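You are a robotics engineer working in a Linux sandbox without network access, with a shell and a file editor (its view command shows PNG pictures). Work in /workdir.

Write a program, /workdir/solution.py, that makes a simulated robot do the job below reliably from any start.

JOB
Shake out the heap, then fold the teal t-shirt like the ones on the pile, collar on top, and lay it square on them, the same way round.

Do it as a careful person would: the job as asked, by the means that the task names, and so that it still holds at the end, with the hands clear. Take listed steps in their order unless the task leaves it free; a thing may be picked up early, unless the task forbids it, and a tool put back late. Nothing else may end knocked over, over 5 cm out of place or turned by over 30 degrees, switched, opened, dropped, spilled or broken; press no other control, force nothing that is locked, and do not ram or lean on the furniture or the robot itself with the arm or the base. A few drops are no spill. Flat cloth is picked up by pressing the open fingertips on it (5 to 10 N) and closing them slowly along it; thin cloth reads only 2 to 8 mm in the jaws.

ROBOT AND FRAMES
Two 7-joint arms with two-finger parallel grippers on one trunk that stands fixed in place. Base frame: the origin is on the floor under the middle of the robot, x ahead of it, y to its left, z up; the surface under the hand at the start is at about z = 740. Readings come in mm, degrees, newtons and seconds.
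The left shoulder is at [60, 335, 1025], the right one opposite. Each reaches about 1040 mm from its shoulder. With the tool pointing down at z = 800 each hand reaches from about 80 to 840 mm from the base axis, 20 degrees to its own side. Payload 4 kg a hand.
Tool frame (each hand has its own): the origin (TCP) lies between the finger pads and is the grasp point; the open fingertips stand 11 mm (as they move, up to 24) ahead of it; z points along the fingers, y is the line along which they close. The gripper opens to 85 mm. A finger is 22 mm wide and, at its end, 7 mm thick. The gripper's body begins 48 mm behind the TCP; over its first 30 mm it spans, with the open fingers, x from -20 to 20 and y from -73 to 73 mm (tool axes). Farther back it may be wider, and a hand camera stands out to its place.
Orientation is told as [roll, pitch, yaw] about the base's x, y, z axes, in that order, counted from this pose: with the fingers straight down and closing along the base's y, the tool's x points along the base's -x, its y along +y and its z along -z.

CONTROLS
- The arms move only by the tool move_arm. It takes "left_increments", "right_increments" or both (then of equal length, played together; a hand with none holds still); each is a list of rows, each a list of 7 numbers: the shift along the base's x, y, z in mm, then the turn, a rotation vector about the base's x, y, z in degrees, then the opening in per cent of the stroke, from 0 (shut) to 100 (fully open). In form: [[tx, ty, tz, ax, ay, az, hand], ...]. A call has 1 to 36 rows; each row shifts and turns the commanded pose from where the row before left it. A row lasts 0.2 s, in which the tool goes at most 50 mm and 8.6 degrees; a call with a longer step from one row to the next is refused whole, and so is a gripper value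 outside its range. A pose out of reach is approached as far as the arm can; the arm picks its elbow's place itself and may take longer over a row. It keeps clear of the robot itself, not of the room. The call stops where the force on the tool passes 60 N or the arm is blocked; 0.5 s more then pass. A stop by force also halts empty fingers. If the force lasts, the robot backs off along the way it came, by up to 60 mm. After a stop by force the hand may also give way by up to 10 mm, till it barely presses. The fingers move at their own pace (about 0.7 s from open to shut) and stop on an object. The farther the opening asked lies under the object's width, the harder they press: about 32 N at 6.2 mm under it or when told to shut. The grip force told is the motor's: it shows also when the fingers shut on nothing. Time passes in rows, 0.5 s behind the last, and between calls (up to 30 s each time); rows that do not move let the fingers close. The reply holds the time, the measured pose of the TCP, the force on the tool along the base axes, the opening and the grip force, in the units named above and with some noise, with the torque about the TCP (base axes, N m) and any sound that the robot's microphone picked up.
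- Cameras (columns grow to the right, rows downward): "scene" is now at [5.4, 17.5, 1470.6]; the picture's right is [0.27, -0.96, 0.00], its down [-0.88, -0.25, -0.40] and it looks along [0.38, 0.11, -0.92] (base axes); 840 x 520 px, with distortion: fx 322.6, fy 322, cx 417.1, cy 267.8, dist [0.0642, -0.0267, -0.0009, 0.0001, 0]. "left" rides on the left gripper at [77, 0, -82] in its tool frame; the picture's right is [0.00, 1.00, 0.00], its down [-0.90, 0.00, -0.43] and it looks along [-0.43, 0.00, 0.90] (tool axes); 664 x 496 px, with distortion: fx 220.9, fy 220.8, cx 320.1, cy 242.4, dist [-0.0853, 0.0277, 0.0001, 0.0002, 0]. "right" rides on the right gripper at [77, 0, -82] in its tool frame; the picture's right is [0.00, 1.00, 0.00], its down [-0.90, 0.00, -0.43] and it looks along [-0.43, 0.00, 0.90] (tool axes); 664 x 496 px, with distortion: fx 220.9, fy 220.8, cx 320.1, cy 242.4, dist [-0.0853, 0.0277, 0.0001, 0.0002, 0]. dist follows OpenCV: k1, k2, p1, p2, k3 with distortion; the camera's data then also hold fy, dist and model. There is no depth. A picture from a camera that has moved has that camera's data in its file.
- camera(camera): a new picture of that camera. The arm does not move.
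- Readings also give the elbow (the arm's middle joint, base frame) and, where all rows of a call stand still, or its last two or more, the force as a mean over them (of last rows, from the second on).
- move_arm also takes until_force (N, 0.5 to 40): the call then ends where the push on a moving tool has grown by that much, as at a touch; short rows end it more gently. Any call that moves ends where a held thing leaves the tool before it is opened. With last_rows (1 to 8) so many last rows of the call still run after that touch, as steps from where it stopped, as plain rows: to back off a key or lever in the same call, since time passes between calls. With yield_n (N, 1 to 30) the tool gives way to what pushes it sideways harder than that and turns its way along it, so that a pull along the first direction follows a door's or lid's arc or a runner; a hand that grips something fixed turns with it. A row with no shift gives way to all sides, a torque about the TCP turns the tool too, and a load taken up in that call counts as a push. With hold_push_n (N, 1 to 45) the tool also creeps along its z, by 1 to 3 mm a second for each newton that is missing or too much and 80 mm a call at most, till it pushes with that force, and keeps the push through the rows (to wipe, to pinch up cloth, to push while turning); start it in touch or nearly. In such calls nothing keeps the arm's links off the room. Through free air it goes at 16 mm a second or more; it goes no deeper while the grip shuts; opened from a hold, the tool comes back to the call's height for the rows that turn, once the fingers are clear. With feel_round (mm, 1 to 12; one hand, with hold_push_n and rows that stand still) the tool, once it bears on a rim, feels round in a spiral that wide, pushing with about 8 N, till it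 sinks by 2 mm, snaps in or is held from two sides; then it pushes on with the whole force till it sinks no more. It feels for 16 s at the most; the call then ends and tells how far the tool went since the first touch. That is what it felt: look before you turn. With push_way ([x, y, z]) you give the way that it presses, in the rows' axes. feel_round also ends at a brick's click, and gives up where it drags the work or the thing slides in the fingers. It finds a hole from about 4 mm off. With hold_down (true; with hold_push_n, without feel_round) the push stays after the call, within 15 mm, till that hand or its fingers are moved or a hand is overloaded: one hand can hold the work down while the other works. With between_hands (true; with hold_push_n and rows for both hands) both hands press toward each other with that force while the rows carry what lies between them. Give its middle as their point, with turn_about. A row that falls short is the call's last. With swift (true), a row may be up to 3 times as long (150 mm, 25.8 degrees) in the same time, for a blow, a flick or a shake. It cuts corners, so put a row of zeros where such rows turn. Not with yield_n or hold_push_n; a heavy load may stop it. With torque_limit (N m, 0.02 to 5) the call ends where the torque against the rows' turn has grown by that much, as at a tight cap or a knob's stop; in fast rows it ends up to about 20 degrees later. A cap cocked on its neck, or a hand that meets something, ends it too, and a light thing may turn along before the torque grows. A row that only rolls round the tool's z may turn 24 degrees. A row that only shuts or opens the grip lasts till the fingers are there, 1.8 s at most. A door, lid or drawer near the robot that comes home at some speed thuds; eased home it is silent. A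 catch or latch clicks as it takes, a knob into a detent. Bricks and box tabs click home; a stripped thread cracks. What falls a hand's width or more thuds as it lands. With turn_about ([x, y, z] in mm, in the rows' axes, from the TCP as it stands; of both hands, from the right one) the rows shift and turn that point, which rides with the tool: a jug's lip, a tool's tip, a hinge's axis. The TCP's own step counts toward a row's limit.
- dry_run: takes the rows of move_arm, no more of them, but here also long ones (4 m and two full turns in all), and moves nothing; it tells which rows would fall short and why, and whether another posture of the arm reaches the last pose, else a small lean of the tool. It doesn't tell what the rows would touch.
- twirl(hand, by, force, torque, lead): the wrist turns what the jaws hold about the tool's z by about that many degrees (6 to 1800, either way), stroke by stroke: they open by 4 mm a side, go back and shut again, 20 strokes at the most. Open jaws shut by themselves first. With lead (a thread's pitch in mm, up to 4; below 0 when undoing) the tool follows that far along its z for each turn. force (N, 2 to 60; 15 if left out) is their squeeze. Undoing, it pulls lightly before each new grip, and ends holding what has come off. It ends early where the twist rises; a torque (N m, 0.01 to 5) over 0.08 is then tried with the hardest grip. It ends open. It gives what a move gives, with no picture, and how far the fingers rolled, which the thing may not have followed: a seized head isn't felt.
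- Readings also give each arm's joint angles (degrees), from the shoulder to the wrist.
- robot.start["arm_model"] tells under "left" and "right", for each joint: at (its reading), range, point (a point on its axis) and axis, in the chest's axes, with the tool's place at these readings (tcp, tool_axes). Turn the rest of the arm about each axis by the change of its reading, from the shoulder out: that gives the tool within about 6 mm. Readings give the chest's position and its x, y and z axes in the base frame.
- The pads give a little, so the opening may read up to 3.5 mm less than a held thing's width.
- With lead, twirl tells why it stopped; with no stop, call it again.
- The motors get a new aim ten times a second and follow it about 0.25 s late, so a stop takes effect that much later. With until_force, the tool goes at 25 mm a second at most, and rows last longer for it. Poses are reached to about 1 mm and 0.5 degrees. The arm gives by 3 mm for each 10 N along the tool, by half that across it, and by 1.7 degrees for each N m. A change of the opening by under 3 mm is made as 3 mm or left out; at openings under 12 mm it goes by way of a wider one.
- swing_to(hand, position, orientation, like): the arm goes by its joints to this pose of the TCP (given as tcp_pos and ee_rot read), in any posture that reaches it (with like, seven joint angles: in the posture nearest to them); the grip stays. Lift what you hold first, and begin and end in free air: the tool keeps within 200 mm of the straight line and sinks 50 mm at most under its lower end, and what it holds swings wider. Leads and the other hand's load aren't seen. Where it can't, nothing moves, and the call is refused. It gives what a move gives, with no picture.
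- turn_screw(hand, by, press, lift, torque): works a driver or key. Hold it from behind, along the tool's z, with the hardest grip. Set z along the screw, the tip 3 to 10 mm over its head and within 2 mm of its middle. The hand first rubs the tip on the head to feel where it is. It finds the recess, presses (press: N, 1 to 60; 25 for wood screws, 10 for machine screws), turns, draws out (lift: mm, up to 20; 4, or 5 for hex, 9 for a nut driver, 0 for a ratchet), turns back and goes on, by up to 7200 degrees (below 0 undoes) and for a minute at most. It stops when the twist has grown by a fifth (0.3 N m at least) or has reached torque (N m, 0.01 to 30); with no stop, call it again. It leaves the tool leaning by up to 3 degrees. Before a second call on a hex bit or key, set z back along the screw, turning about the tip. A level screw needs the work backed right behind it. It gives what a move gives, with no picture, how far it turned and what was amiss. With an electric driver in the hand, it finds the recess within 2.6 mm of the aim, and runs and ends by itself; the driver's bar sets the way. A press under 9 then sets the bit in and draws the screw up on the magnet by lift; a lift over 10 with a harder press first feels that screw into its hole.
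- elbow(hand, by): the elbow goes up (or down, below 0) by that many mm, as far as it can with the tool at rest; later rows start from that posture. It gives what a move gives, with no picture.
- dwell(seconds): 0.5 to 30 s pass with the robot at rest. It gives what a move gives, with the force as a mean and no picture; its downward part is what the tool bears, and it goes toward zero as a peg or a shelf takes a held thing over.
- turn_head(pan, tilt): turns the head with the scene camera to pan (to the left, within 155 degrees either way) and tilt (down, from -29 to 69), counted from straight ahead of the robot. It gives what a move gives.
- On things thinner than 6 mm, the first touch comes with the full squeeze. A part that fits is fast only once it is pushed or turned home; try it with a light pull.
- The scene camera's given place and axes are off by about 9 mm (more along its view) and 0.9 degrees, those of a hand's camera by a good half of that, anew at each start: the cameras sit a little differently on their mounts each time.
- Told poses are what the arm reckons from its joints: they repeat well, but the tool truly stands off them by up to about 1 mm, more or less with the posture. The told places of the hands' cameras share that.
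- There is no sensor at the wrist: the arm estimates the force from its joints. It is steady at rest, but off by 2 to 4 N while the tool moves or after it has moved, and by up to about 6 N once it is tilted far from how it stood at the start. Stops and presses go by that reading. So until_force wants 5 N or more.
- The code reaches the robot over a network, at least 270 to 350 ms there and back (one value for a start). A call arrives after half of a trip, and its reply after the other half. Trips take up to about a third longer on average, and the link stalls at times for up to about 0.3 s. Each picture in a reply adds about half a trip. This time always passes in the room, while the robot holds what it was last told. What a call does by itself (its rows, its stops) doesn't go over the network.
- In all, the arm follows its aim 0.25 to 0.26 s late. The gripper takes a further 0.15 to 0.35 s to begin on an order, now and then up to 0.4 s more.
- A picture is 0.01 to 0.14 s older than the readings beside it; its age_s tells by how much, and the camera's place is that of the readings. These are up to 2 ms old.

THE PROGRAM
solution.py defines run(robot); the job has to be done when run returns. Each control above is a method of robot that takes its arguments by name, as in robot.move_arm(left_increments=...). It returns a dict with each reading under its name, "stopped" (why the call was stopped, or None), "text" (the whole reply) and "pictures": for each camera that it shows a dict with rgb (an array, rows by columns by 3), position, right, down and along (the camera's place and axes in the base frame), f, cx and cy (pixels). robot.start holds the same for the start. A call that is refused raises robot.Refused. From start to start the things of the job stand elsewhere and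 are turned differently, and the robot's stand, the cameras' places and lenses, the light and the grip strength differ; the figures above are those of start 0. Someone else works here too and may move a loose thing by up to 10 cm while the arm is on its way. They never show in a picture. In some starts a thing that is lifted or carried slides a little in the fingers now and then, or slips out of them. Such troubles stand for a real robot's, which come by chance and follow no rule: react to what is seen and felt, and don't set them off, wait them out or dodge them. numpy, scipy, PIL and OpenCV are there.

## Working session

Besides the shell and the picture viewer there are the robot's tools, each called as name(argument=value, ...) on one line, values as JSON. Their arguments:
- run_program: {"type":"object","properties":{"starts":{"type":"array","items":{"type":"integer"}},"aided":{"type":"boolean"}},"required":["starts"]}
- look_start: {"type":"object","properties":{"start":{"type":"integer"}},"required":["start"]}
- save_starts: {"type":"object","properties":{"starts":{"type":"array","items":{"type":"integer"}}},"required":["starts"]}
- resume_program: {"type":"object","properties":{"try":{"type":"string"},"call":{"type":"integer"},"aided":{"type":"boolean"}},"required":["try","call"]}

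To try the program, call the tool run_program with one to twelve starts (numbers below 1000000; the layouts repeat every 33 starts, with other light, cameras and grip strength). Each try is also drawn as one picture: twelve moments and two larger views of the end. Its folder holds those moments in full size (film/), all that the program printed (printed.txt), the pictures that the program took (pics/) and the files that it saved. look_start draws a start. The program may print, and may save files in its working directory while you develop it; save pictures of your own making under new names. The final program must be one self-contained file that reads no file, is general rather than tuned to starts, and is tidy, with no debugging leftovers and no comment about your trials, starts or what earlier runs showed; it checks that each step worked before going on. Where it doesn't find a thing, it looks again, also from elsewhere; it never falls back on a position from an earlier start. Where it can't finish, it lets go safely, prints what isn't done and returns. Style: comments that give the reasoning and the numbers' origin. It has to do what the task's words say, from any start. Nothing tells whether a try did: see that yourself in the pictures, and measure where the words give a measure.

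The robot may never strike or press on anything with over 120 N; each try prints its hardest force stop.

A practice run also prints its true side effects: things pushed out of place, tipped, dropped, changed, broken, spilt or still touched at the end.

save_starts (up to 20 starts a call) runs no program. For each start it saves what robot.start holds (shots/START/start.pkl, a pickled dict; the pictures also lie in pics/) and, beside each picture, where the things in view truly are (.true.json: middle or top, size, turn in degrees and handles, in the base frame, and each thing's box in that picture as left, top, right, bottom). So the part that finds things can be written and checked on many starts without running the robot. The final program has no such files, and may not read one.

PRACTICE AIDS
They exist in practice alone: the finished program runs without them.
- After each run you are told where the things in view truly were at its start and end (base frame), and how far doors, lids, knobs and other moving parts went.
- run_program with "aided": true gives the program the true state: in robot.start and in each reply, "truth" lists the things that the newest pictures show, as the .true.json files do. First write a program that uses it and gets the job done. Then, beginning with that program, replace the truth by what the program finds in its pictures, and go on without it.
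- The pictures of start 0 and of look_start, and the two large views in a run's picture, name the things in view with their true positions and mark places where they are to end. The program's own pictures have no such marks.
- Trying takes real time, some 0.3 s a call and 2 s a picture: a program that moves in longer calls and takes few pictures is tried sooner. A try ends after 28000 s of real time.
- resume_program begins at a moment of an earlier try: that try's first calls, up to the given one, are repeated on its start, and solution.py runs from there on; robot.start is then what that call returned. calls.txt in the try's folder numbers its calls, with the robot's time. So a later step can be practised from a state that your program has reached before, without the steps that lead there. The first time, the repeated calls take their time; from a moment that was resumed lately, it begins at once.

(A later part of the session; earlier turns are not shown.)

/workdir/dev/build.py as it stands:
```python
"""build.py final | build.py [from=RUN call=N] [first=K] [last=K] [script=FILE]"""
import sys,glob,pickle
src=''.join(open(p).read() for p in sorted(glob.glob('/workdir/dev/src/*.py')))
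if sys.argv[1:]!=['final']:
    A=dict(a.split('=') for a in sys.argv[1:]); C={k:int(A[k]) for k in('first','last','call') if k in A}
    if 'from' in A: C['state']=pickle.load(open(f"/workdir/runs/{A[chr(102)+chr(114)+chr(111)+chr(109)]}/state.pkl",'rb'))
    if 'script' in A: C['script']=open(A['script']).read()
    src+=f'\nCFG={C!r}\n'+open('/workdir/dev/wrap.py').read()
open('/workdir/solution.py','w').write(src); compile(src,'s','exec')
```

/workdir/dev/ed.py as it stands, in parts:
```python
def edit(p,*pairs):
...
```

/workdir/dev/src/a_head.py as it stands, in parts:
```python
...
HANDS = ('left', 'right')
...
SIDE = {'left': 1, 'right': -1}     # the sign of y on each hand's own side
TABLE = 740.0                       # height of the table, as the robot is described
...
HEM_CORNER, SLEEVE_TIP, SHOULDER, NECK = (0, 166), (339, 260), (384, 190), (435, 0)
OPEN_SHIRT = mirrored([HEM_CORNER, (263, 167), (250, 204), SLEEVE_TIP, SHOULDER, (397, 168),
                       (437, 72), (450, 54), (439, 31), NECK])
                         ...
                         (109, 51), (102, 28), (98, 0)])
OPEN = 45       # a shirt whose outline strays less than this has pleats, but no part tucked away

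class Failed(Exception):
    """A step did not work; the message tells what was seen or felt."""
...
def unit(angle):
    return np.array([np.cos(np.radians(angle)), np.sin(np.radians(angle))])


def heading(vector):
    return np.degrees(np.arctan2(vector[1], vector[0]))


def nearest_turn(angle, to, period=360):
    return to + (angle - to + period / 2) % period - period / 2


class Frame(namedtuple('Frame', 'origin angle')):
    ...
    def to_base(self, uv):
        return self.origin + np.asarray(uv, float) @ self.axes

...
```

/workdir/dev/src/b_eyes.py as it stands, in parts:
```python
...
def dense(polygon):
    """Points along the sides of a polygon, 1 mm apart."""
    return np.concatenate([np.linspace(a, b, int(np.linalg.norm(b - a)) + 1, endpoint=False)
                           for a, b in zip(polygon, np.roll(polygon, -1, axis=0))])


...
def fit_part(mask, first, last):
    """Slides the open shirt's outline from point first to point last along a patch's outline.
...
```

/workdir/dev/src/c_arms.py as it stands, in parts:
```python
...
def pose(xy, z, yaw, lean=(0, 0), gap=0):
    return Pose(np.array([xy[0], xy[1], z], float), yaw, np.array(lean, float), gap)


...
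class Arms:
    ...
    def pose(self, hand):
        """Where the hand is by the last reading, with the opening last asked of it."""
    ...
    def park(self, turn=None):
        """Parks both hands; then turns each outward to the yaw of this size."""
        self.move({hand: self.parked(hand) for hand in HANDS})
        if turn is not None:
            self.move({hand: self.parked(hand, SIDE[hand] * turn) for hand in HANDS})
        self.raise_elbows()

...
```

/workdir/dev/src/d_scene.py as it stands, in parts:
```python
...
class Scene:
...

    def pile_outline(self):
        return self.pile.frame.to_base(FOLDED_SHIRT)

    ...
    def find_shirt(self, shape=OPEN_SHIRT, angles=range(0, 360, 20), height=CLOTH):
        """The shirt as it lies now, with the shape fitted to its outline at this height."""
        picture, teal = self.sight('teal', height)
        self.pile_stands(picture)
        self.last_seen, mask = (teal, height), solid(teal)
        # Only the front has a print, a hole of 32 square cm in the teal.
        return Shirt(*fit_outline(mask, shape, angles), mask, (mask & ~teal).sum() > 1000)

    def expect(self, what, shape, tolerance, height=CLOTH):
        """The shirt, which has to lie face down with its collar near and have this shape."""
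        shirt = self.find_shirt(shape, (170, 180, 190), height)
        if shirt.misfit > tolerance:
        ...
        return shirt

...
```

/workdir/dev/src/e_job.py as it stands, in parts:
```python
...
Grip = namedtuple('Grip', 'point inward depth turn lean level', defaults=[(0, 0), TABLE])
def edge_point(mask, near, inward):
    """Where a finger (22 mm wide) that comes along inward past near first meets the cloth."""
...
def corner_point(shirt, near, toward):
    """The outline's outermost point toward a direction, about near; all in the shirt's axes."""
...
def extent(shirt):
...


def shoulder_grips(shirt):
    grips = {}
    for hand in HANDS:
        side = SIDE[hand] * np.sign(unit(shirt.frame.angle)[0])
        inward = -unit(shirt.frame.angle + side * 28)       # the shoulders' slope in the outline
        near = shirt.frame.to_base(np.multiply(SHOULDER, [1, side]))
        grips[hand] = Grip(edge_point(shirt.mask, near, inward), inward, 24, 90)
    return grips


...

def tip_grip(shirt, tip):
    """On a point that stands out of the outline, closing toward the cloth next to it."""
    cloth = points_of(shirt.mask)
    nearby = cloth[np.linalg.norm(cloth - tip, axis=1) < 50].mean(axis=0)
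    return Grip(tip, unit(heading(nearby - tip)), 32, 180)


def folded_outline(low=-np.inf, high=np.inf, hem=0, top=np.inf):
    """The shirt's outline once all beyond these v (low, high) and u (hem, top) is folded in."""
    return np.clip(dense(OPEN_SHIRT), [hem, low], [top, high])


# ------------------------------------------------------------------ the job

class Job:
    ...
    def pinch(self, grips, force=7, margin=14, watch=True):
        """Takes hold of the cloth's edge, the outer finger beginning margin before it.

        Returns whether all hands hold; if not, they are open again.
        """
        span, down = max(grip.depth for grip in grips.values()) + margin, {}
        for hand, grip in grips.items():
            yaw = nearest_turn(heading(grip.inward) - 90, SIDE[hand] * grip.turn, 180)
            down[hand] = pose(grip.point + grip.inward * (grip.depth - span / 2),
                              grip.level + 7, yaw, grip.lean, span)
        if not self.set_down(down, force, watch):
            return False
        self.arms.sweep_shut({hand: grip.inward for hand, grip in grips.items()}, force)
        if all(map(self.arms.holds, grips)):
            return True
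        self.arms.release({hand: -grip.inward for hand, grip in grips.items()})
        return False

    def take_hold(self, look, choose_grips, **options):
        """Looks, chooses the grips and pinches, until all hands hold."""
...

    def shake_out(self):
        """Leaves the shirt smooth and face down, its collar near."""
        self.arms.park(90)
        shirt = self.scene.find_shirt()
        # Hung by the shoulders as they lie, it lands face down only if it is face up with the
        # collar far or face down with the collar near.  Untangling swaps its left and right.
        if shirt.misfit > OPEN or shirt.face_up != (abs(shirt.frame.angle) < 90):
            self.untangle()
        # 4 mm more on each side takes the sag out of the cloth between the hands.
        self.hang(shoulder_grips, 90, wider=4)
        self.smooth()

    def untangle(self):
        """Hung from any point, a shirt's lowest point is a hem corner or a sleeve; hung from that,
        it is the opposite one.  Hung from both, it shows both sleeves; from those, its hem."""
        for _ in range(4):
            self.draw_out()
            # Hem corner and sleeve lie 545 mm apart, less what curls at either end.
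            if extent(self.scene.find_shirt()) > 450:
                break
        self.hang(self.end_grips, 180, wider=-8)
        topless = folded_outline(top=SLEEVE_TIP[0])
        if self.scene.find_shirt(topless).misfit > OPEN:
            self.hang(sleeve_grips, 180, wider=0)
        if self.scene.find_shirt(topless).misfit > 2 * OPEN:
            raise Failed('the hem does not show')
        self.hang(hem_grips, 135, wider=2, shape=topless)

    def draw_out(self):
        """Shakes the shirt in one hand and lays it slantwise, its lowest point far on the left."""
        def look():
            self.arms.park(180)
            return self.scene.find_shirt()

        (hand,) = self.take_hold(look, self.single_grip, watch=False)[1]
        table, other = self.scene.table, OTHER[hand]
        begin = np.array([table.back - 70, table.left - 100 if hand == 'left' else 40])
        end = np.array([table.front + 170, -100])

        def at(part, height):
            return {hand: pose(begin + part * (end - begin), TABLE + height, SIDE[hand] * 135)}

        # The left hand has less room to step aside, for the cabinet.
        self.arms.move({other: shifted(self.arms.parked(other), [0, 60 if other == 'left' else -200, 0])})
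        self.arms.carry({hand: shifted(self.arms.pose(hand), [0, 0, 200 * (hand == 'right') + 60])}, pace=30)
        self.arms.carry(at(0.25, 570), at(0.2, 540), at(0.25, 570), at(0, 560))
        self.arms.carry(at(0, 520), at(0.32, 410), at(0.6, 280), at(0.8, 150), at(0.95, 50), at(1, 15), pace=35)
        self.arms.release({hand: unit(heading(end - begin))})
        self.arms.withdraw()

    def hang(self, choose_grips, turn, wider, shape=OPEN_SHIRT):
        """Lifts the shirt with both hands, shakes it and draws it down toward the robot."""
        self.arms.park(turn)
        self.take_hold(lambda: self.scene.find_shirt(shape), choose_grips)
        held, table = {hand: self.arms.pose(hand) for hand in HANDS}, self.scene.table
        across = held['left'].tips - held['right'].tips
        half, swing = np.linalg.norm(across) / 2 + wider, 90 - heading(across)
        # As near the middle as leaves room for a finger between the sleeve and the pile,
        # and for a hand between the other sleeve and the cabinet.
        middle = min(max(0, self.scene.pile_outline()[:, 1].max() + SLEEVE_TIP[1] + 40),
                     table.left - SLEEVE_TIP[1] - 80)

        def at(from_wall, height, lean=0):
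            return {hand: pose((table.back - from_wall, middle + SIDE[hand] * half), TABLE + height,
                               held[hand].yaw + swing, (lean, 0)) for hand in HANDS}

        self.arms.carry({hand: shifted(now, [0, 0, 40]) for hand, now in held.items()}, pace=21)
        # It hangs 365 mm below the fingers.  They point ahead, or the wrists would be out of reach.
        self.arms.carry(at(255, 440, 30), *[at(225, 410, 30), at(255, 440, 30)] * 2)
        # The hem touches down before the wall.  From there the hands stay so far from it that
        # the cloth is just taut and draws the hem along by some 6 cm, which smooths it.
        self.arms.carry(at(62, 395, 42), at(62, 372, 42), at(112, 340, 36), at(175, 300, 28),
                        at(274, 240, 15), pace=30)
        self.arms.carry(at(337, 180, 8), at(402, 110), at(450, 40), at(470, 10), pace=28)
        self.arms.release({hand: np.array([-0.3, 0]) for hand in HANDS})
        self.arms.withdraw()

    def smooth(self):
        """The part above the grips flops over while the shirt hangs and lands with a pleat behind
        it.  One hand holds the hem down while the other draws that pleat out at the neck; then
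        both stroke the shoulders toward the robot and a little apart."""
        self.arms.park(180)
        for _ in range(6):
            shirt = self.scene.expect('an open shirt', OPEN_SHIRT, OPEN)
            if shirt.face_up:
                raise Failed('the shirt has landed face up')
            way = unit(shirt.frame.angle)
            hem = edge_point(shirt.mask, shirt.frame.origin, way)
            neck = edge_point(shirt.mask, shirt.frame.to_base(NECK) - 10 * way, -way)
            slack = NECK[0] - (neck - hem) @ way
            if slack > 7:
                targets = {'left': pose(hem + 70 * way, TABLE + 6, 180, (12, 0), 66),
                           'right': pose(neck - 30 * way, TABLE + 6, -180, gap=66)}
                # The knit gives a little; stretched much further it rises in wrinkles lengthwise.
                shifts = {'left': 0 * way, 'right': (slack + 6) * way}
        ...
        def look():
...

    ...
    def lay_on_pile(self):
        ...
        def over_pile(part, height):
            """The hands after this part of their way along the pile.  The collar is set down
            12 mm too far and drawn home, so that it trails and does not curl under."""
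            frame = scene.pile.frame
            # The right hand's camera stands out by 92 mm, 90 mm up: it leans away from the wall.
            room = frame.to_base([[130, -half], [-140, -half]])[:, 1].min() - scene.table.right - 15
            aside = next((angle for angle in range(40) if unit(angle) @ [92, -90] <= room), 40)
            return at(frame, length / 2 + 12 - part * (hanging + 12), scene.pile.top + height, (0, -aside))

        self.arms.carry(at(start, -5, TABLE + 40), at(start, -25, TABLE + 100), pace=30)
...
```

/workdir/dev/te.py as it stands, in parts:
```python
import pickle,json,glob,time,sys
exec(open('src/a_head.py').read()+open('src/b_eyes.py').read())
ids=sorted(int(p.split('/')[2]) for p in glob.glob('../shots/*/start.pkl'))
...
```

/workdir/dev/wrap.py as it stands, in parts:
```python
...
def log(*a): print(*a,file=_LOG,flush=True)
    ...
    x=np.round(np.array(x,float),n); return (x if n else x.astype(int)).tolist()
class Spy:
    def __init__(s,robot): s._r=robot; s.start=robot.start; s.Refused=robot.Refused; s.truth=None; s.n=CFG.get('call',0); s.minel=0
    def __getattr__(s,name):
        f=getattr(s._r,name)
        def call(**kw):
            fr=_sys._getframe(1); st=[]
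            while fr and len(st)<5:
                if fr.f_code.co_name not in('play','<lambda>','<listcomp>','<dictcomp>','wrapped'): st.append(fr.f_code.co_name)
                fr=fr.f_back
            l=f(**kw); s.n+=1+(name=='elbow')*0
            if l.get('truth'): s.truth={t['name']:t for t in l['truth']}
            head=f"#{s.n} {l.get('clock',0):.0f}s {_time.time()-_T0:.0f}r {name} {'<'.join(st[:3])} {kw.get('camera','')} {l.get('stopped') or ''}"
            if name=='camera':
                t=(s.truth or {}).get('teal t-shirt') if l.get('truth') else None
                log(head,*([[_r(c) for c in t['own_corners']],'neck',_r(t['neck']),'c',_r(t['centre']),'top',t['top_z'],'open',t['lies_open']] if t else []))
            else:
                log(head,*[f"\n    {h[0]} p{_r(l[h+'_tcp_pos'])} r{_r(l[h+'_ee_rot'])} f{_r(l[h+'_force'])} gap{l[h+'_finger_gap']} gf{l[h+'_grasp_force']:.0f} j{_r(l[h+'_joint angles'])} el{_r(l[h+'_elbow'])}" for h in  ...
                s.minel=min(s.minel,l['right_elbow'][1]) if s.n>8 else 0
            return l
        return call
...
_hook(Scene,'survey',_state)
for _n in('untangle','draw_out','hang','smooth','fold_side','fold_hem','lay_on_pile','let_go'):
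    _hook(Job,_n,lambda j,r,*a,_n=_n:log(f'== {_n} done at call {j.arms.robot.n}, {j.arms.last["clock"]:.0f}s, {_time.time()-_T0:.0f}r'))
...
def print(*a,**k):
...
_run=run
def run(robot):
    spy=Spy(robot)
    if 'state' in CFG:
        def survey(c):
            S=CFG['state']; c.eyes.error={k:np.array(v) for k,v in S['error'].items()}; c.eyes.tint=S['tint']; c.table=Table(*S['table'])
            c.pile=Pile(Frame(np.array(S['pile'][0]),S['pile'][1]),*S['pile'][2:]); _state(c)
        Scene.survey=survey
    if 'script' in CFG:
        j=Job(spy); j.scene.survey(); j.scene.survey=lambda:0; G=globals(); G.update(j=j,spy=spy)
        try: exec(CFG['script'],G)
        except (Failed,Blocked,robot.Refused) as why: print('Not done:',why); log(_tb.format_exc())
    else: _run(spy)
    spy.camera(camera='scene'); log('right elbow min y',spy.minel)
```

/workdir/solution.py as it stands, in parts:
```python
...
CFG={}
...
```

```bash
cd /workdir/dev; grep -A2 -E '^#(9[6-9]|10[0-9]|110) ' ../runs/046_start1018/log.txt | grep -v '^--' | cut -c1-170; grep '^pile' ../runs/046_start1018/log.txt; python3 sq.py 046_start1019:1:200 046_start1020:1:200
```

```text
#96 0s 290r camera take<sight<find_shirt scene 
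   shirt [791, -175] 130.0 misfit 286 area 66828 up False
#97 179s 291r move_arm move<park<hang   
    l p[500, 190, 1062] r[0, 0, 135] f[0, -1, 0] gap36.1 gf0 j[14, 21, -6, 77, 2, 82, 26] el[209, 299, 1417] 
    r p[501, -191, 1061] r[0, 0, -180] f[0, -1, 1] gap36.5 gf0 j[28, 21, 16, 78, -6, 82, -12] el[198, -263, 1417]
#98 181s 292r move_arm move<park<hang   
    l p[500, 190, 1062] r[0, 0, -180] f[0, -1, 1] gap36.1 gf0 j[19, 21, 3, 77, -1, 82, -17] el[205, 285, 1417] 
    r p[500, -190, 1062] r[0, 0, -180] f[0, -1, 0] gap36.5 gf0 j[28, 21, 16, 78, -6, 82, -12] el[197, -263, 1417]
#99 182s 293r elbow raise_elbows<park<hang   
    l p[500, 190, 1062] r[0, 0, 180] f[0, -1, 1] gap36.1 gf0 j[19, 21, 3, 77, -1, 82, -16] el[205, 285, 1417] 
    r p[500, -190, 1062] r[0, 0, -180] f[0, -1, 0] gap36.5 gf0 j[28, 21, 16, 78, -6, 82, -12] el[197, -263, 1417]
#100 183s 293r elbow raise_elbows<park<hang   
    l p[500, 190, 1063] r[0, 0, 180] f[0, -1, 1] gap36.1 gf0 j[19, 21, 3, 77, -1, 82, -16] el[205, 285, 1417] 
    r p[500, -190, 1062] r[0, 0, -180] f[0, -1, 0] gap36.5 gf0 j[28, 21, 16, 78, -6, 82, -12] el[197, -263, 1417]
#101 0s 295r camera take<sight<find_shirt scene 
   shirt [791, -174] 130.1 misfit 285 area 66795 up False
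#102 187s 296r move_arm move<approach<set_down   
    l p[755, 213, 954] r[-1, 7, 157] f[0, 0, 0] gap46.0 gf0 j[9, 57, 0, 31, 0, 85, 13] el[411, 278, 1252] 
    r p[380, -97, 953] r[0, 0, 136] f[0, 0, 0] gap46.4 gf0 j[51, 18, 19, 104, -6, 59, -73] el[148, -232, 1424]
#103 188s 297r move_arm move<approach<set_down  stopped in row 3 (left hand): the force on the tool passed its limit at 60 N (the readings are from after the stop); the c
    l p[757, 210, 849] r[-1, 6, 157] f[0, 0, -2] gap46.0 gf0 j[9, 61, -1, 42, 0, 71, 13] el[425, 275, 1228] 
    r p[380, -97, 842] r[0, 0, 136] f[0, -1, 1] gap46.4 gf0 j[49, 29, 18, 113, -13, 41, -67] el[199, -180, 1392]
#104 191s 298r move_arm move<release<let_go   
    l p[758, 209, 921] r[-1, 6, 157] f[2, -2, 0] gap36.1 gf0 j[9, 59, -1, 33, 0, 82, 13] el[418, 276, 1240] 
    r p[381, -97, 913] r[0, 0, 136] f[1, 0, -1] gap36.5 gf0 j[51, 22, 20, 108, -9, 53, -70] el[163, -212, 1415]
#105 192s 300r move_arm move<withdraw<let_go   
    l p[758, 210, 921] r[-1, 6, 157] f[2, -1, 0] gap36.1 gf0 j[9, 59, -1, 33, 0, 82, 13] el[418, 276, 1240] 
    r p[381, -96, 913] r[0, 0, 136] f[0, 0, -1] gap36.5 gf0 j[51, 22, 20, 108, -9, 53, -70] el[164, -212, 1415]
#106 193s 300r move_arm move<withdraw<let_go   
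    l p[756, 210, 942] r[-2, 7, 157] f[2, -1, 0] gap36.1 gf0 j[10, 58, -1, 33, 0, 83, 13] el[411, 276, 1250] 
    r p[381, -97, 942] r[0, 0, 136] f[-1, -1, 0] gap36.5 gf0 j[51, 19, 20, 105, -8, 58, -72] el[152, -224, 1422]
#107 196s 302r move_arm move<park<withdraw   
    l p[500, 190, 1063] r[0, 0, 157] f[1, 0, 0] gap36.1 gf0 j[15, 21, -3, 78, 1, 81, 5] el[205, 296, 1418] 
    r p[500, -190, 1062] r[0, 0, 136] f[2, 0, -2] gap36.5 gf0 j[34, 22, 24, 78, -9, 82, -54] el[194, -248, 1415]
#108 197s 303r elbow raise_elbows<park<withdraw   
    l p[501, 190, 1062] r[0, 0, 157] f[1, 0, 1] gap36.1 gf0 j[15, 21, -3, 77, 1, 81, 5] el[207, 295, 1417] 
    r p[500, -190, 1062] r[0, 0, 136] f[2, 0, -2] gap36.5 gf0 j[34, 22, 24, 78, -9, 82, -54] el[193, -248, 1415]
#109 198s 304r elbow raise_elbows<park<withdraw   
    l p[501, 190, 1062] r[0, 0, 157] f[1, 0, 1] gap36.1 gf0 j[15, 21, -3, 77, 1, 81, 5] el[207, 295, 1418] 
    r p[500, -190, 1062] r[0, 0, 136] f[2, 0, -2] gap36.5 gf0 j[34, 22, 24, 78, -9, 82, -54] el[193, -248, 1415]
#110 0s 305r camera run<<module><_run_code scene 
right elbow min y -336.2
pile [390, -416] a7.1 top778 w177 table [203, 824, 405, -634] 
```

View /workdir/dev/s.jpg

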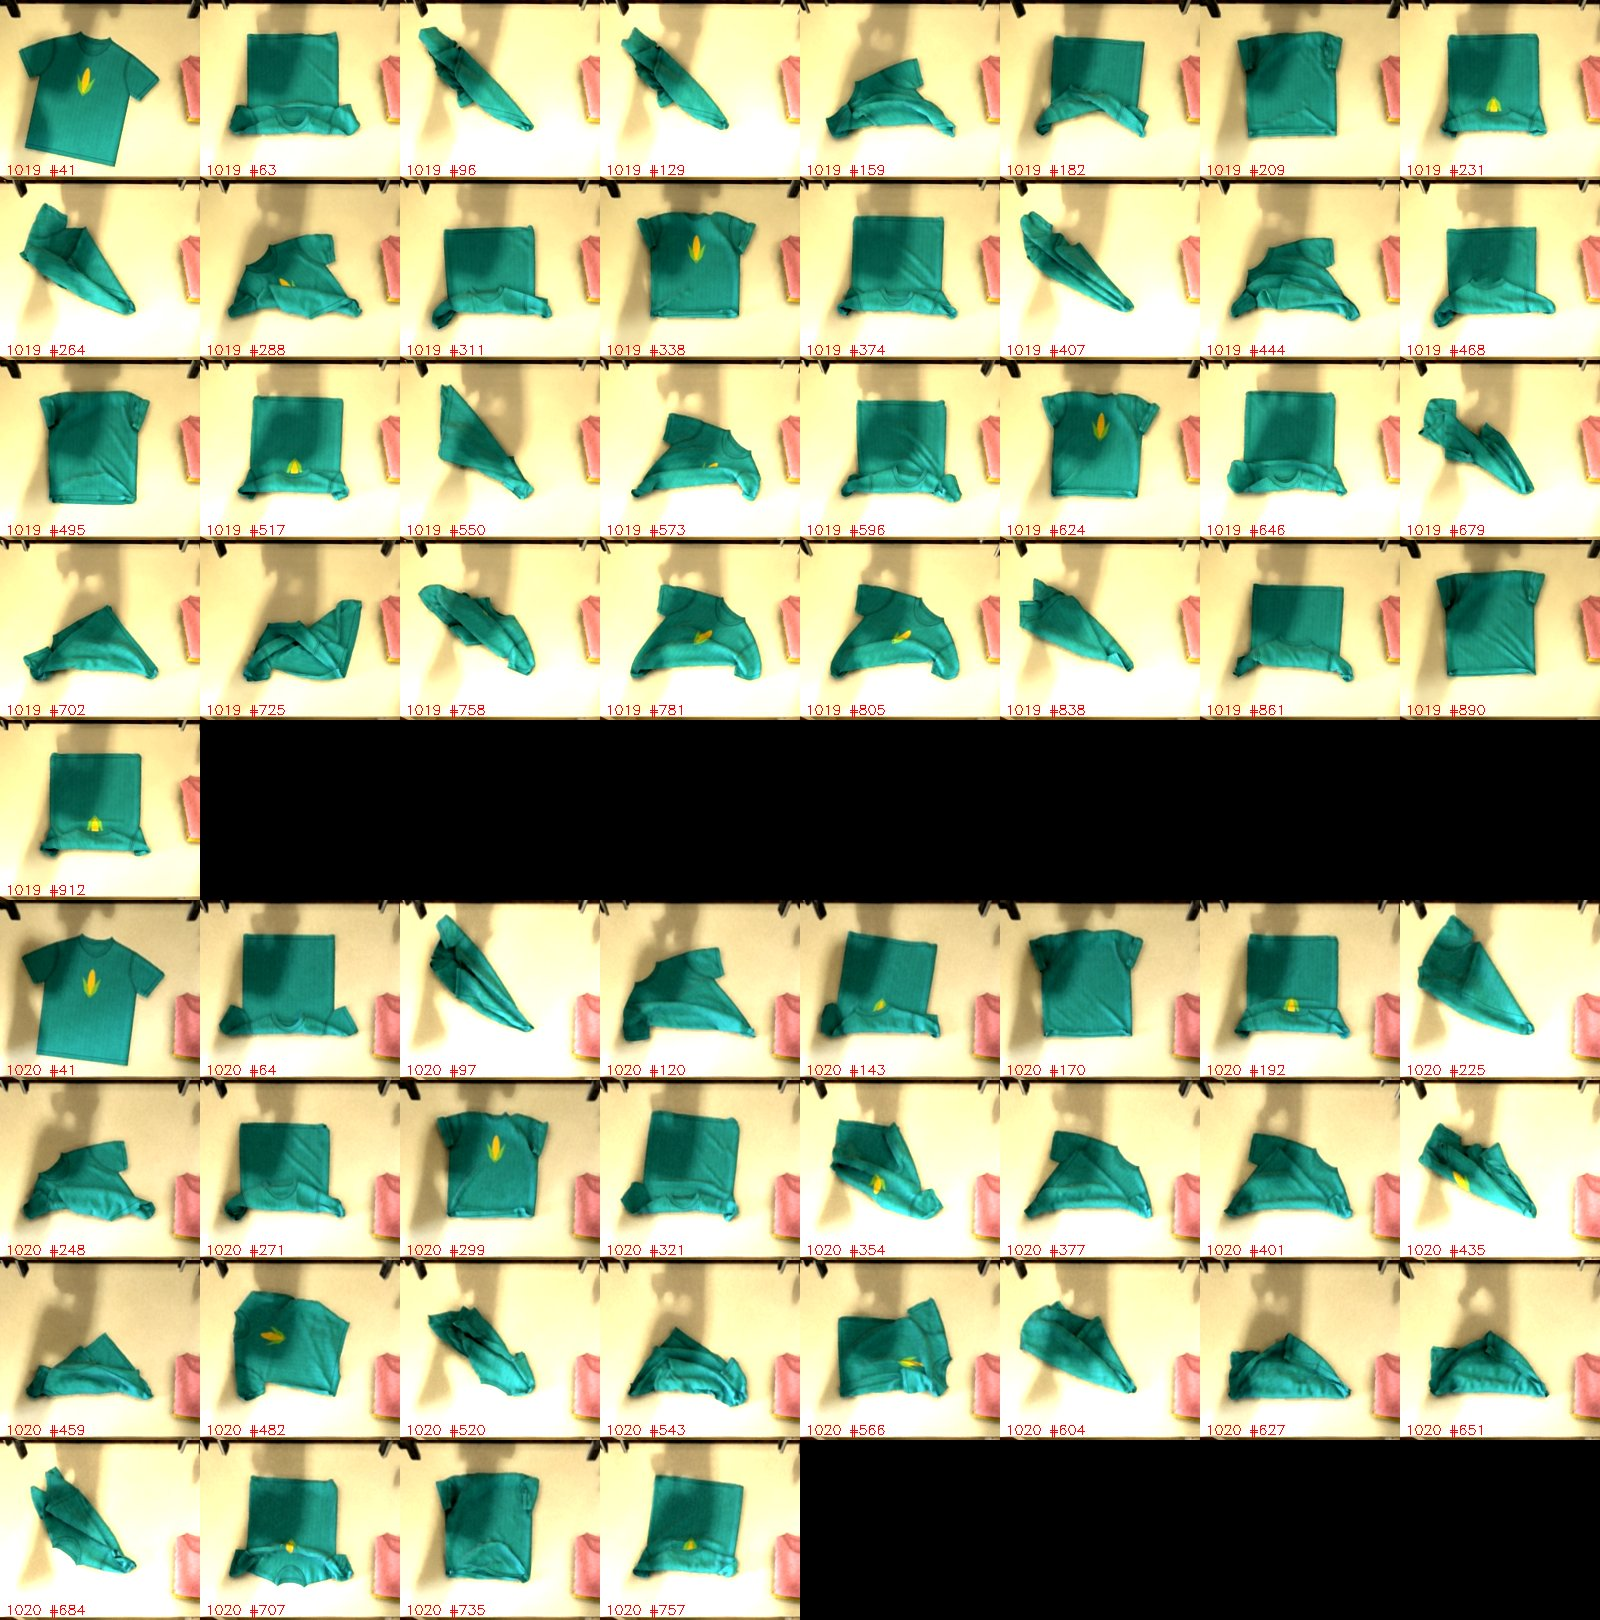

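```bash
cd /workdir/dev; cat > p47.py <<'EOF'
from ed import edit
edit('src/e_job.py',
(("def shoulder_grips(shirt):","def tip_grip(shirt, tip):"),
'''def by_shoulders(shirt):
    """The shirt's frame if its shoulders show, else None.  Lying flat, they fit within 6 mm."""
    if shirt.misfit < OPEN:
        return shirt.frame
    frame, misfit = fit_part(shirt.mask, (365, -220), (365, 220))
    return frame if misfit < 6 else None


def by_hem(shirt):
    """The same for the hem, whose corners curl a little more."""
    frame, misfit = fit_part(shirt.mask, (130, HEM_CORNER[1]), (130, -HEM_CORNER[1]))
    return frame if misfit < 9 else None


def shoulder_grips(shirt):
    frame, grips = by_shoulders(shirt) or shirt.frame, {}
    for hand in HANDS:
        side = SIDE[hand] * np.sign(unit(frame.angle)[0])
        inward = -unit(frame.angle + side * SLOPE)
        near = frame.to_base(np.multiply(SHOULDER, [1, side]))
        turn = 90 + SIDE[hand] * nearest_turn(frame.angle, 0, 180)
        grips[hand] = Grip(edge_point(shirt.mask, near, inward), inward, 24, turn)
    return grips


def hem_grips(shirt):
    """Slantwise on the hem's corners, where front and back are sewn together."""
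    shirt, grips = shirt._replace(frame=by_hem(shirt) or shirt.frame), {}
    for hand in HANDS:
        side = SIDE[hand] * np.sign(unit(shirt.frame.angle)[0])
        corner = corner_point(shirt, np.multiply(HEM_CORNER, [1, side]), [-1, side])
        grips[hand] = Grip(shirt.frame.to_base(corner), unit(shirt.frame.angle - side * 45), 32, 100)
    return grips


'''),
(("def folded_outline(","# ------------------------------------------------------------------ the job"),
'''def folded_outline(low, high=np.inf, hem=0):
    """The shirt's outline once all beyond these v (low, high) and this u (hem) is folded in."""
    return np.clip(dense(OPEN_SHIRT), [hem, low], [np.inf, high])


'''),
("""            down[hand] = pose(grip.point + grip.inward * (grip.depth - span / 2),
                              grip.level + 7, yaw, grip.lean, span)
""","""            middle = grip.point + grip.inward * (grip.depth - span / 2)
            down[hand] = pose(middle, grip.level + 7, yaw, self.scene.lean_off_walls([middle], yaw, grip.lean), span)
"""),
(('    def shake_out(self):','    def draw_out(self):'),
'''    def shake_out(self):
        """Leaves the shirt smooth and face down, its collar near.

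        Hung from any point, a shirt's lowest point is a hem corner or a sleeve; hung from that,
        it is the opposite one.  Hung from both, it mostly lays its shoulders or its hem flat.
        """
        hung_by = None
        for _ in range(16):
            self.arms.park(90)
            shirt = self.scene.find_shirt()
            # Hung by the shoulders, it lands face down only if it now lies face up with the
            # collar far or face down with the collar near.  One hand swaps its left and right.
            backward = shirt.misfit < OPEN and shirt.face_up != (abs(shirt.frame.angle) < 90)
            if hung_by == 'shoulders' and shirt.misfit < OPEN and not backward:
                return self.smooth()
            if hung_by != 'shoulders' and not backward and by_shoulders(shirt):
                # The held edges are turned toward the robot: the collar flops that way and so
                # lands face down too.  4 mm more on each side takes the sag out of the cloth.
                hung_by = 'shoulders'
                self.hang(shoulder_grips, turn=90 - SLOPE, wider=4)
            elif hung_by != 'hem' and not backward and by_hem(shirt):
                hung_by = 'hem'
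                self.hang(hem_grips, turn=90, wider=2, scale=1.18)      # it hangs 430 mm, not 365
            elif hung_by == 'one hand' and extent(shirt) > 450:
                # Hem corner and sleeve lie 545 mm apart, less what curls at either end.
                hung_by = 'ends'
                self.hang(self.end_grips, turn=180, wider=-8)
            else:
                hung_by = 'one hand'
                self.draw_out()
        raise Failed('the heap does not come open')

'''),
("""        def look():
            self.arms.park(180)
            return self.scene.find_shirt()

        (hand,) = self.take_hold(look, self.single_grip, watch=False)[1]
""","""        (hand,) = self.take_hold(self.scene.find_shirt, self.single_grip, watch=False)[1]
"""),
("""    def hang(self, choose_grips, turn, wider, shape=OPEN_SHIRT):""","""    def hang(self, choose_grips, turn, wider, scale=1):"""),
("""        self.arms.park(turn)
        self.take_hold(lambda: self.scene.find_shirt(shape), choose_grips)
""","""        self.take_hold(self.scene.find_shirt, choose_grips)
"""),
("""        across = held['left'].tips - held['right'].tips
        half, swing = np.linalg.norm(across) / 2 + wider, 90 - heading(across)
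""","""        across = held['left'].tips - held['right'].tips
        half = np.linalg.norm(across) / 2 + wider
        yaw = {hand: nearest_turn(SIDE[hand] * turn, now.yaw + 90 - heading(across), 180)
               for hand, now in held.items()}
"""),
("""            return {hand: pose((table.back - from_wall, middle + SIDE[hand] * half), TABLE + height,
                               held[hand].yaw + swing, (lean, 0)) for hand in HANDS}
""","""            return {hand: pose((table.back - scale * from_wall, middle + SIDE[hand] * half),
                               TABLE + scale * height, yaw[hand], (lean, 0)) for hand in HANDS}
"""),
("""            shirt = self.scene.expect('an open shirt', OPEN_SHIRT, OPEN)
            if shirt.face_up:
                raise Failed('the shirt has landed face up')
""","""            shirt = self.scene.expect('an open shirt', OPEN_SHIRT, OPEN)
"""),
("""            # The right hand's camera stands out by 92 mm, 90 mm up: it leans away from the wall.
            room = frame.to_base([[130, -half], [-140, -half]])[:, 1].min() - scene.table.right - 15
            aside = next((angle for angle in range(40) if unit(angle) @ [92, -90] <= room), 40)
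            return at(frame, length / 2 + 12 - part * (hanging + 12), scene.pile.top + height, (0, -aside))
""","""            lean = scene.lean_off_walls(frame.to_base([[130, -half], [-140, -half]]), yaw=-270)
            return at(frame, length / 2 + 12 - part * (hanging + 12), scene.pile.top + height, lean)
"""),
)
edit('src/d_scene.py',
("    def pile_outline(self):",
'''    def lean_off_walls(self, points, yaw, lean=(0, 0)):
        """The lean, enlarged where a hand at one of these points would come within 15 mm of a
        wall.  90 mm up, its camera stands out by 92 mm and its body by up to 60."""
        lean = np.array(lean, float)
        for way, wall in ((0, self.table.back), (90, self.table.left), (-90, -self.table.right)):
            room = wall - 15 - np.max(np.dot(points, unit(way)))
            corner = [max(-92 * unit(yaw) @ unit(way), 60), -90]
            if corner[0] > room:
                needed = next((angle for angle in range(40) if unit(angle) @ corner <= room), 40)
                lean += max(0, needed - lean @ unit(way)) * unit(way)
        return lean

    def pile_outline(self):'''))
edit('src/a_head.py',
("OPEN = 45 ","SLOPE = 28      # of the shoulders in that outline\nOPEN = 45 "))
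EOF
cat ed.py; python3 p47.py && sed -i "s/for _n in('untangle',/for _n in(/" wrap.py && python3 build.py && grep -n "def shoulder_grips" -B3 -A3 src/e_job.py | head; grep -n "def tip_grip" -B4 -A3 src/e_job.py; grep -n "def draw_out" -B3 -A3 src/e_job.py; grep -n "the job$" -B6 -A3 src/e_job.py
```

```text
def edit(p,*pairs):
    p='/workdir/dev/'+p; s=open(p).read()
    for a,b in pairs:
        if isinstance(a,tuple):
            assert s.count(a[0])==1,(a,s.count(a[0])); i=s.index(a[0]); j=s.index(a[1],i); s=s[:i]+b+s[j:]
        else:
            assert s.count(a)==1,(a,s.count(a)); s=s.replace(a,b)
    open(p,'w').write(s)
50-    return frame if misfit < 9 else None
51-
52-
53:def shoulder_grips(shirt):
54-    frame, grips = by_shoulders(shirt) or shirt.frame, {}
55-    for hand in HANDS:
56-        side = SIDE[hand] * np.sign(unit(frame.angle)[0])
70-        grips[hand] = Grip(shirt.frame.to_base(corner), unit(shirt.frame.angle - side * 45), 32, 100)
71-    return grips
72-
73-
74:def tip_grip(shirt, tip):
75-    """On a point that stands out of the outline, closing toward the cloth next to it."""
76-    cloth = points_of(shirt.mask)
77-    nearby = cloth[np.linalg.norm(cloth - tip, axis=1) < 50].mean(axis=0)
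223-                self.draw_out()
224-        raise Failed('the heap does not come open')
225-
226:    def draw_out(self):
227-        """Shakes the shirt in one hand and lays it slantwise, its lowest point far on the left."""
228-        (hand,) = self.take_hold(self.scene.find_shirt, self.single_grip, watch=False)[1]
229-        table, other = self.scene.table, OTHER[hand]
80-
81-def folded_outline(low, high=np.inf, hem=0):
82-    """The shirt's outline once all beyond these v (low, high) and this u (hem) is folded in."""
83-    return np.clip(dense(OPEN_SHIRT), [hem, low], [np.inf, high])
84-
85-
86:# ------------------------------------------------------------------ the job
87-
88-class Job:
89-    def __init__(self, robot):
```

```bash
cd /workdir/dev; python3 - <<'EOF'
from ed import edit
edit('wrap.py',("            l=f(**kw); s.n+=1+(name=='elbow')*0\n","            if s.n-CFG.get('call',0)>=CFG.get('most',330) and not(s.over and name=='camera'): s.over=True; raise Enough()\n            l=f(**kw); s.n+=1\n"),
("class Spy:\n","class Enough(Exception): pass\nclass Spy:\n    over=False\n"),
("        except (Failed,Blocked,robot.Refused) as why: print('Not done:',why); log(_tb.format_exc())\n    else: _run(spy)\n",
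"        except (Failed,Blocked,robot.Refused,Enough) as why: print('Not done:',repr(why)); log(_tb.format_exc())\n    else:\n        try: _run(spy)\n        except Enough: print('practice limit on calls reached')\n"))
edit('build.py',("('first','last','call')","('most','call')"))
EOF
python3 build.py
```

```text
(no output)
```

run_program(starts=[1018,1019,1020,1021])

```text
start 1018: the program ran to its end; ended at 309 s after 171 calls; force stops 0; side effects: none; picture: runs/047_start1018/film.png
truly, at the start (base frame, mm): teal t-shirt middle [499.0, -7.0, 742.0], its own corners (two of the hem, then the upper outer ends) [[239.0, 109.0, 742.0], [306.0, -217.0, 742.0], [662.0, -231.0, 743.0], [560.0, 263.0, 743.0]], the middle of its top edge [698.0, 34.0, 742.0], 100% lying open; folded pink t-shirt middle [390.0, -417.0, 771.0], turned -84.0 degrees; folded yellow t-shirt middle [392.0, -422.0, 750.0], turned -87.0 degrees
truly, at the end (base frame, mm): teal t-shirt middle [381.0, -419.0, 794.0], its own corners (two of the hem, then the upper outer ends) [[457.0, -374.0, 790.0], [453.0, -442.0, 799.0], [421.0, -357.0, 795.0], [435.0, -457.0, 807.0]], the middle of its top edge [497.0, -406.0, 783.0], 28% lying open; folded pink t-shirt middle [390.0, -417.0, 771.0], turned -84.0 degrees; folded yellow t-shirt middle [392.0, -422.0, 750.0], turned -87.0 degrees
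The shirt lies folded on the pile, within 13 mm of its edges and size.

start 1019: the program ran to its end; ended at 320 s after 188 calls; force stops 0; side effects: none; picture: runs/047_start1019/film.png
truly, at the start (base frame, mm): teal t-shirt middle [497.0, 72.0, 742.0], its own corners (two of the hem, then the upper outer ends) [[304.0, 282.0, 742.0], [237.0, -44.0, 742.0], [559.0, -197.0, 743.0], [657.0, 297.0, 741.0]], the middle of its top edge [696.0, 32.0, 742.0], 100% lying open; folded pink t-shirt middle [515.0, -367.0, 771.0], turned -82.0 degrees; folded yellow t-shirt middle [517.0, -371.0, 750.0], turned -84.0 degrees
truly, at the end (base frame, mm): teal t-shirt middle [507.0, -377.0, 795.0], its own corners (two of the hem, then the upper outer ends) [[556.0, -328.0, 791.0], [616.0, -434.0, 786.0], [546.0, -320.0, 802.0], [549.0, -410.0, 797.0]], the middle of its top edge [622.0, -367.0, 783.0], 28% lying open; folded pink t-shirt middle [515.0, -367.0, 771.0], turned -82.0 degrees; folded yellow t-shirt middle [517.0, -371.0, 750.0], turned -84.0 degrees
The shirt lies folded on the pile, within 19 mm of its edges and size.

start 1020: the program ran to its end; ended at 299 s after 168 calls; force stops 0; side effects: none; picture: runs/047_start1020/film.png
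truly, at the start (base frame, mm): teal t-shirt middle [491.0, 48.0, 742.0], its own corners (two of the hem, then the upper outer ends) [[281.0, 241.0, 742.0], [242.0, -90.0, 742.0], [575.0, -216.0, 743.0], [634.0, 285.0, 743.0]], the middle of its top edge [693.0, 25.0, 742.0], 100% lying open; folded pink t-shirt middle [377.0, -336.0, 771.0], turned -93.0 degrees; folded yellow t-shirt middle [375.0, -348.0, 750.0], turned -96.0 degrees
truly, at the end (base frame, mm): teal t-shirt middle [368.0, -340.0, 794.0], its own corners (two of the hem, then the upper outer ends) [[463.0, -305.0, 791.0], [455.0, -375.0, 790.0], [406.0, -284.0, 799.0], [401.0, -383.0, 794.0]], the middle of its top edge [486.0, -350.0, 783.0], 26% lying open; folded pink t-shirt middle [377.0, -336.0, 771.0], turned -93.0 degrees; folded yellow t-shirt middle [375.0, -348.0, 750.0], turned -96.0 degrees
Not done: laying on the pile; a move was stopped: stopped in row 3 (right hand): the arm was blocked (upper arm on something outside); the commanded pose is now the measured one.

start 1021: the program ran to its end; ended at 309 s after 172 calls; force stops 0; side effects: none; picture: runs/047_start1021/film.png
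truly, at the start (base frame, mm): teal t-shirt middle [462.0, -52.0, 742.0], its own corners (two of the hem, then the upper outer ends) [[228.0, 111.0, 742.0], [233.0, -222.0, 742.0], [580.0, -303.0, 743.0], [573.0, 202.0, 743.0]], the middle of its top edge [665.0, -49.0, 742.0], 100% lying open; folded pink t-shirt middle [445.0, -491.0, 771.0], turned -89.0 degrees; folded yellow t-shirt middle [444.0, -499.0, 750.0], turned -92.0 degrees
truly, at the end (base frame, mm): teal t-shirt middle [435.0, -493.0, 794.0], its own corners (two of the hem, then the upper outer ends) [[524.0, -453.0, 790.0], [540.0, -555.0, 786.0], [495.0, -450.0, 793.0], [470.0, -538.0, 795.0]], the middle of its top edge [545.0, -485.0, 783.0], 27% lying open; folded pink t-shirt middle [445.0, -491.0, 771.0], turned -89.0 degrees; folded yellow t-shirt middle [444.0, -499.0, 750.0], turned -92.0 degrees
The shirt lies folded on the pile, within 15 mm of its edges and size.
```

```bash
cd /workdir/dev; python3 end.py 047
```

```text
047_start1018    u -116..116 v -91..91 rect 232x181 turn 1.0 fill 0.91 []
047_start1019    u -113..113 v -110..86 rect 226x194 turn -1.8 fill 0.91 []
047_start1020 not done
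047_start1021    u -118..110 v -100..97 rect 227x197 turn 0.2 fill 0.87 []
```

View /workdir/dev/s.jpg

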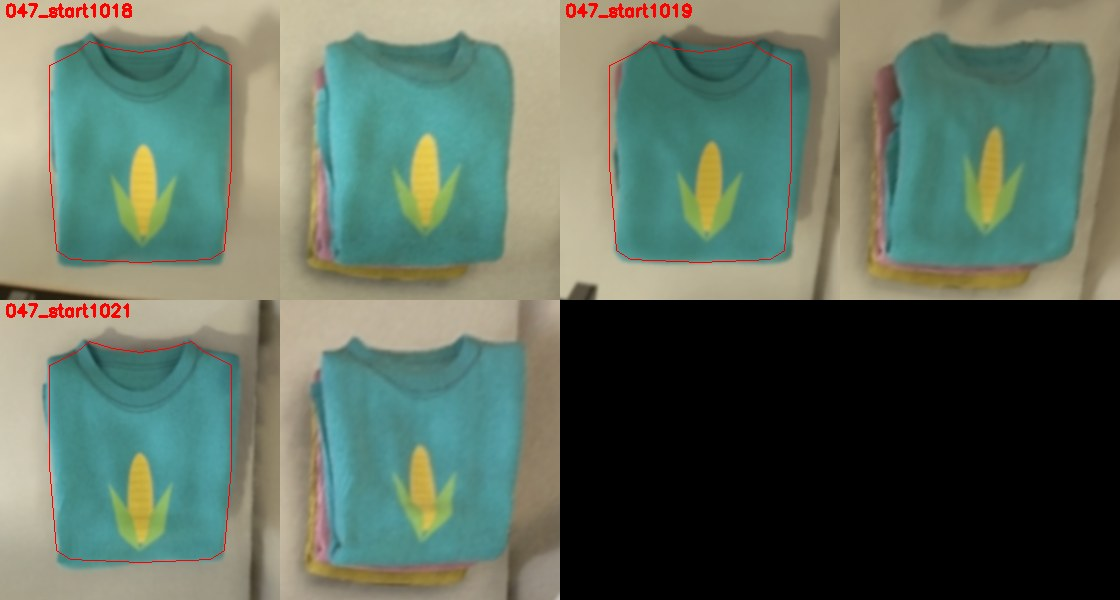

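```bash
cd /workdir/dev; grep '^pile' ../runs/047_*/log.txt; grep -A2 -E '^#(14[4-9]|15[0-9]|16[0-8]) ' ../runs/047_start1020/log.txt | grep -v '^--' | grep -v '^    l' | cut -c1-150; tail -qn1 ../runs/047*/log.txt; for d in ../runs/042*; do echo $(grep '^pile' $d/log.txt | head -1) $(tail -n1 $d/log.txt); done
```

```text
../runs/047_start1018/log.txt:pile [391, -416] a7.2 top777 w178 table [203, 824, 405, -634] 
../runs/047_start1019/log.txt:pile [515, -369] a8.9 top777 w179 table [203, 826, 504, -540] 
../runs/047_start1020/log.txt:pile [376, -339] a-2.4 top774 w181 table [201, 828, 457, -592] 
../runs/047_start1021/log.txt:pile [446, -491] a2.0 top779 w177 table [202, 824, 404, -636] 
#144 251s 601r elbow raise_elbows<park<withdraw   
    r p[500, -190, 1062] r[0, 0, 90] f[0, -2, 0] gap36.9 gf0 j[20, 21, 3, 78, -1, 82, -107] el[203, -284, 1418]
#145 0s 602r camera take<sight<find_shirt scene 
   shirt [692, 67] -178.6 misfit 10 area 37810 up False
#146 254s 604r move_arm move<approach<set_down   
    r p[467, -2, 955] r[5, 0, 91] f[-1, 0, 0] gap52.8 gf0 j[36, 36, -2, 73, -2, 75, -126] el[263, -189, 1365]
#147 256s 605r move_arm move<approach<set_down   
    r p[466, 0, 824] r[5, 0, 92] f[-1, 0, 0] gap52.8 gf0 j[37, 45, -1, 83, -3, 57, -124] el[301, -156, 1323]
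#148 0s 606r camera take<undisturbed<set_down scene 
#149 258s 610r move_arm move<set_down<pinch   
    r p[467, 0, 769] r[5, 0, 91] f[0, 0, -1] gap52.8 gf1 j[36, 50, -2, 84, -2, 50, -125] el[323, -146, 1296]
#150 260s 621r move_arm press<set_down<pinch   
    r p[466, 0, 764] r[5, 0, 91] f[-1, 0, 8] gap53.1 gf2 j[36, 50, -2, 85, -2, 49, -125] el[324, -145, 1295]
#151 0s 624r camera take<undisturbed<set_down scene 
#152 264s 656r move_arm sweep_shut<pinch<take_hold   
    r p[444, 0, 770] r[5, -1, 91] f[2, 0, 8] gap7.2 gf25 j[37, 48, -2, 89, -3, 46, -126] el[310, -146, 1309]
#153 266s 673r move_arm move<carry<lay_on_pile   
    r p[415, -1, 856] r[0, 0, 92] f[0, 1, -1] gap7.2 gf24 j[44, 36, 1, 94, -1, 50, -130] el[240, -165, 1367]
#154 268s 685r move_arm move<carry<lay_on_pile   
    r p[373, -2, 952] r[0, 0, 91] f[-2, 0, -2] gap7.2 gf24 j[48, 25, 2, 93, -1, 63, -134] el[183, -203, 1407]
#155 269s 696r move_arm move<carry<lay_on_pile   
    r p[373, -1, 1052] r[0, 0, 91] f[-1, 0, -1] gap7.2 gf24 j[48, 20, 2, 81, -1, 79, -134] el[161, -227, 1420]
#156 0s 699r camera take<lay_on_pile<work scene 
#157 274s 723r move_arm move<carry<lay_on_pile   
    r p[510, -406, 1013] r[0, 0, 88] f[-1, 0, -1] gap7.2 gf25 j[2, 22, 18, 86, -7, 73, -76] el[220, -329, 1414]
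#158 0s 725r camera take<lay_on_pile<work scene 
#159 277s 743r move_arm move<carry<lay_on_pile   
    r p[390, -400, 913] r[0, 0, 88] f[0, 0, -1] gap7.2 gf25 j[2, 14, 18, 118, -6, 48, -74] el[165, -331, 1432]
#160 279s 760r move_arm move<carry<lay_on_pile   
    r p[292, -395, 818] r[0, 0, 88] f[1, 1, 6] gap7.2 gf25 j[-5, 19, 14, 142, -13, 20, -62] el[195, -348, 1423]
#161 287s 810r move_arm move<release<lay_on_pile  stopped in row 3 (right hand): the arm was blocked (upper arm on something outside); the commanded p
    r p[297, -397, 824] r[-1, 2, 89] f[0, 1, 2] gap36.3 gf0 j[-60, 32, -62, 140, 56, 36, -138] el[159, -521, 1386]
#162 289s 821r move_arm move<release<let_go   
    r p[297, -396, 894] r[-1, 2, 89] f[-3, 1, 0] gap36.3 gf0 j[-80, 25, -83, 134, 37, 48, -120] el[80, -500, 1409]
#163 290s 822r move_arm move<withdraw<let_go   
    r p[297, -396, 894] r[-1, 2, 89] f[-2, 1, 0] gap36.3 gf0 j[-79, 25, -83, 134, 37, 48, -120] el[81, -501, 1409]
#164 292s 824r move_arm move<withdraw<let_go   
    r p[296, -396, 942] r[-1, 2, 89] f[-1, 0, -1] gap36.3 gf0 j[-92, 24, -98, 128, 30, 58, -114] el[41, -494, 1412]
#165 295s 825r move_arm move<park<withdraw   
    r p[502, -190, 1061] r[0, 0, 89] f[0, -1, 1] gap36.3 gf0 j[-18, 34, -65, 76, 31, 89, -135] el[279, -410, 1375]
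#166 296s 826r elbow raise_elbows<park<withdraw   
    r p[501, -190, 1062] r[0, 0, 89] f[-1, 0, 2] gap36.3 gf0 j[-18, 34, -65, 76, 31, 89, -135] el[278, -411, 1376]
#167 298s 827r elbow raise_elbows<park<withdraw   
    r p[501, -191, 1062] r[0, 0, 89] f[0, 0, 0] gap36.3 gf0 j[-1, 24, -29, 76, 11, 83, -119] el[227, -338, 1411]
#168 0s 829r camera run<<module><_run_code scene 
right elbow min y -521.0
right elbow min y -403.9
right elbow min y -404.9
right elbow min y -521.0
right elbow min y -404.9
pile [498, -425] a-5.4 top777 w179 table [201, 825, 456, -587] right elbow min y -406.0
pile [377, -376] a-6.4 top774 w181 table [203, 826, 452, -591] right elbow min y -513.1
pile [470, -343] a-8.4 top775 w180 table [201, 827, 506, -539] right elbow min y -405.0
pile [518, -391] a12.1 top782 w178 table [201, 830, 461, -593] right elbow min y -403.8
pile [399, -415] a-2.7 top775 w179 table [203, 825, 455, -587] right elbow min y -404.2
pile [458, -396] a-18.3 top775 w179 table [203, 823, 453, -586] right elbow min y -405.1
pile [508, -414] a-4.6 top779 w178 table [199, 826, 456, -589] right elbow min y -405.0
pile [423, -430] a5.6 top778 w178 table [203, 825, 454, -588] right elbow min y -405.0
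pile [377, -376] a14.8 top779 w178 table [204, 825, 455, -586] right elbow min y -404.0
pile [497, -399] a-7.7 top777 w179 table [200, 827, 457, -593] right elbow min y -404.9
pile [478, -387] a-1.9 top776 w179 table [202, 826, 455, -589] right elbow min y -404.8
pile [513, -355] a-8.8 top775 w180 table [203, 825, 504, -536] right elbow min y -404.1
```

```bash
cd /workdir/dev; grep -v '^    ' ../runs/047_start1019/log.txt | grep -E '!!|==|shirt' | cut -c1-150; python3 sq.py 047:1:200
```

```text
#36 0s 58r camera take<sight<find_shirt scene 
   shirt [270, 120] -11.9 misfit 3 area 158473 up True
#37 0s 60r camera take<sight<find_shirt scene 
   shirt [270, 120] -11.9 misfit 2 area 158459 up True
== hang done at call 54, 101s, 222r
#59 0s 228r camera take<sight<find_shirt scene 
   shirt [723, 30] 179.4 misfit 21 area 147888 up False
#64 0s 237r camera take<sight<find_shirt scene 
   shirt [723, 30] 179.4 misfit 21 area 147941 up False
#80 0s 295r camera take<sight<find_shirt scene 
   shirt [713, 28] 178.6 misfit 20 area 148258 up False
== smooth done at call 95, 156s, 346r
#101 0s 352r camera take<sight<find_shirt scene 
   shirt [693, 29] 178.9 misfit 13 area 151613 up False
== fold_side done at call 117, 194s, 427r
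#123 0s 437r camera take<sight<find_shirt scene 
   shirt [697, 36] 178.5 misfit 13 area 114310 up False
== fold_side done at call 139, 234s, 509r
#144 0s 514r camera take<sight<find_shirt scene 
   shirt [698, 30] 178.1 misfit 11 area 75221 up False
== fold_hem done at call 160, 271s, 604r
#161 0s 605r camera take<sight<find_shirt scene 
   shirt [699, 42] -180.0 misfit 11 area 38478 up False
== lay_on_pile done at call 182, 312s, 802r
!! The shirt lies folded on the pile, within 19 mm of its edges and size.
```

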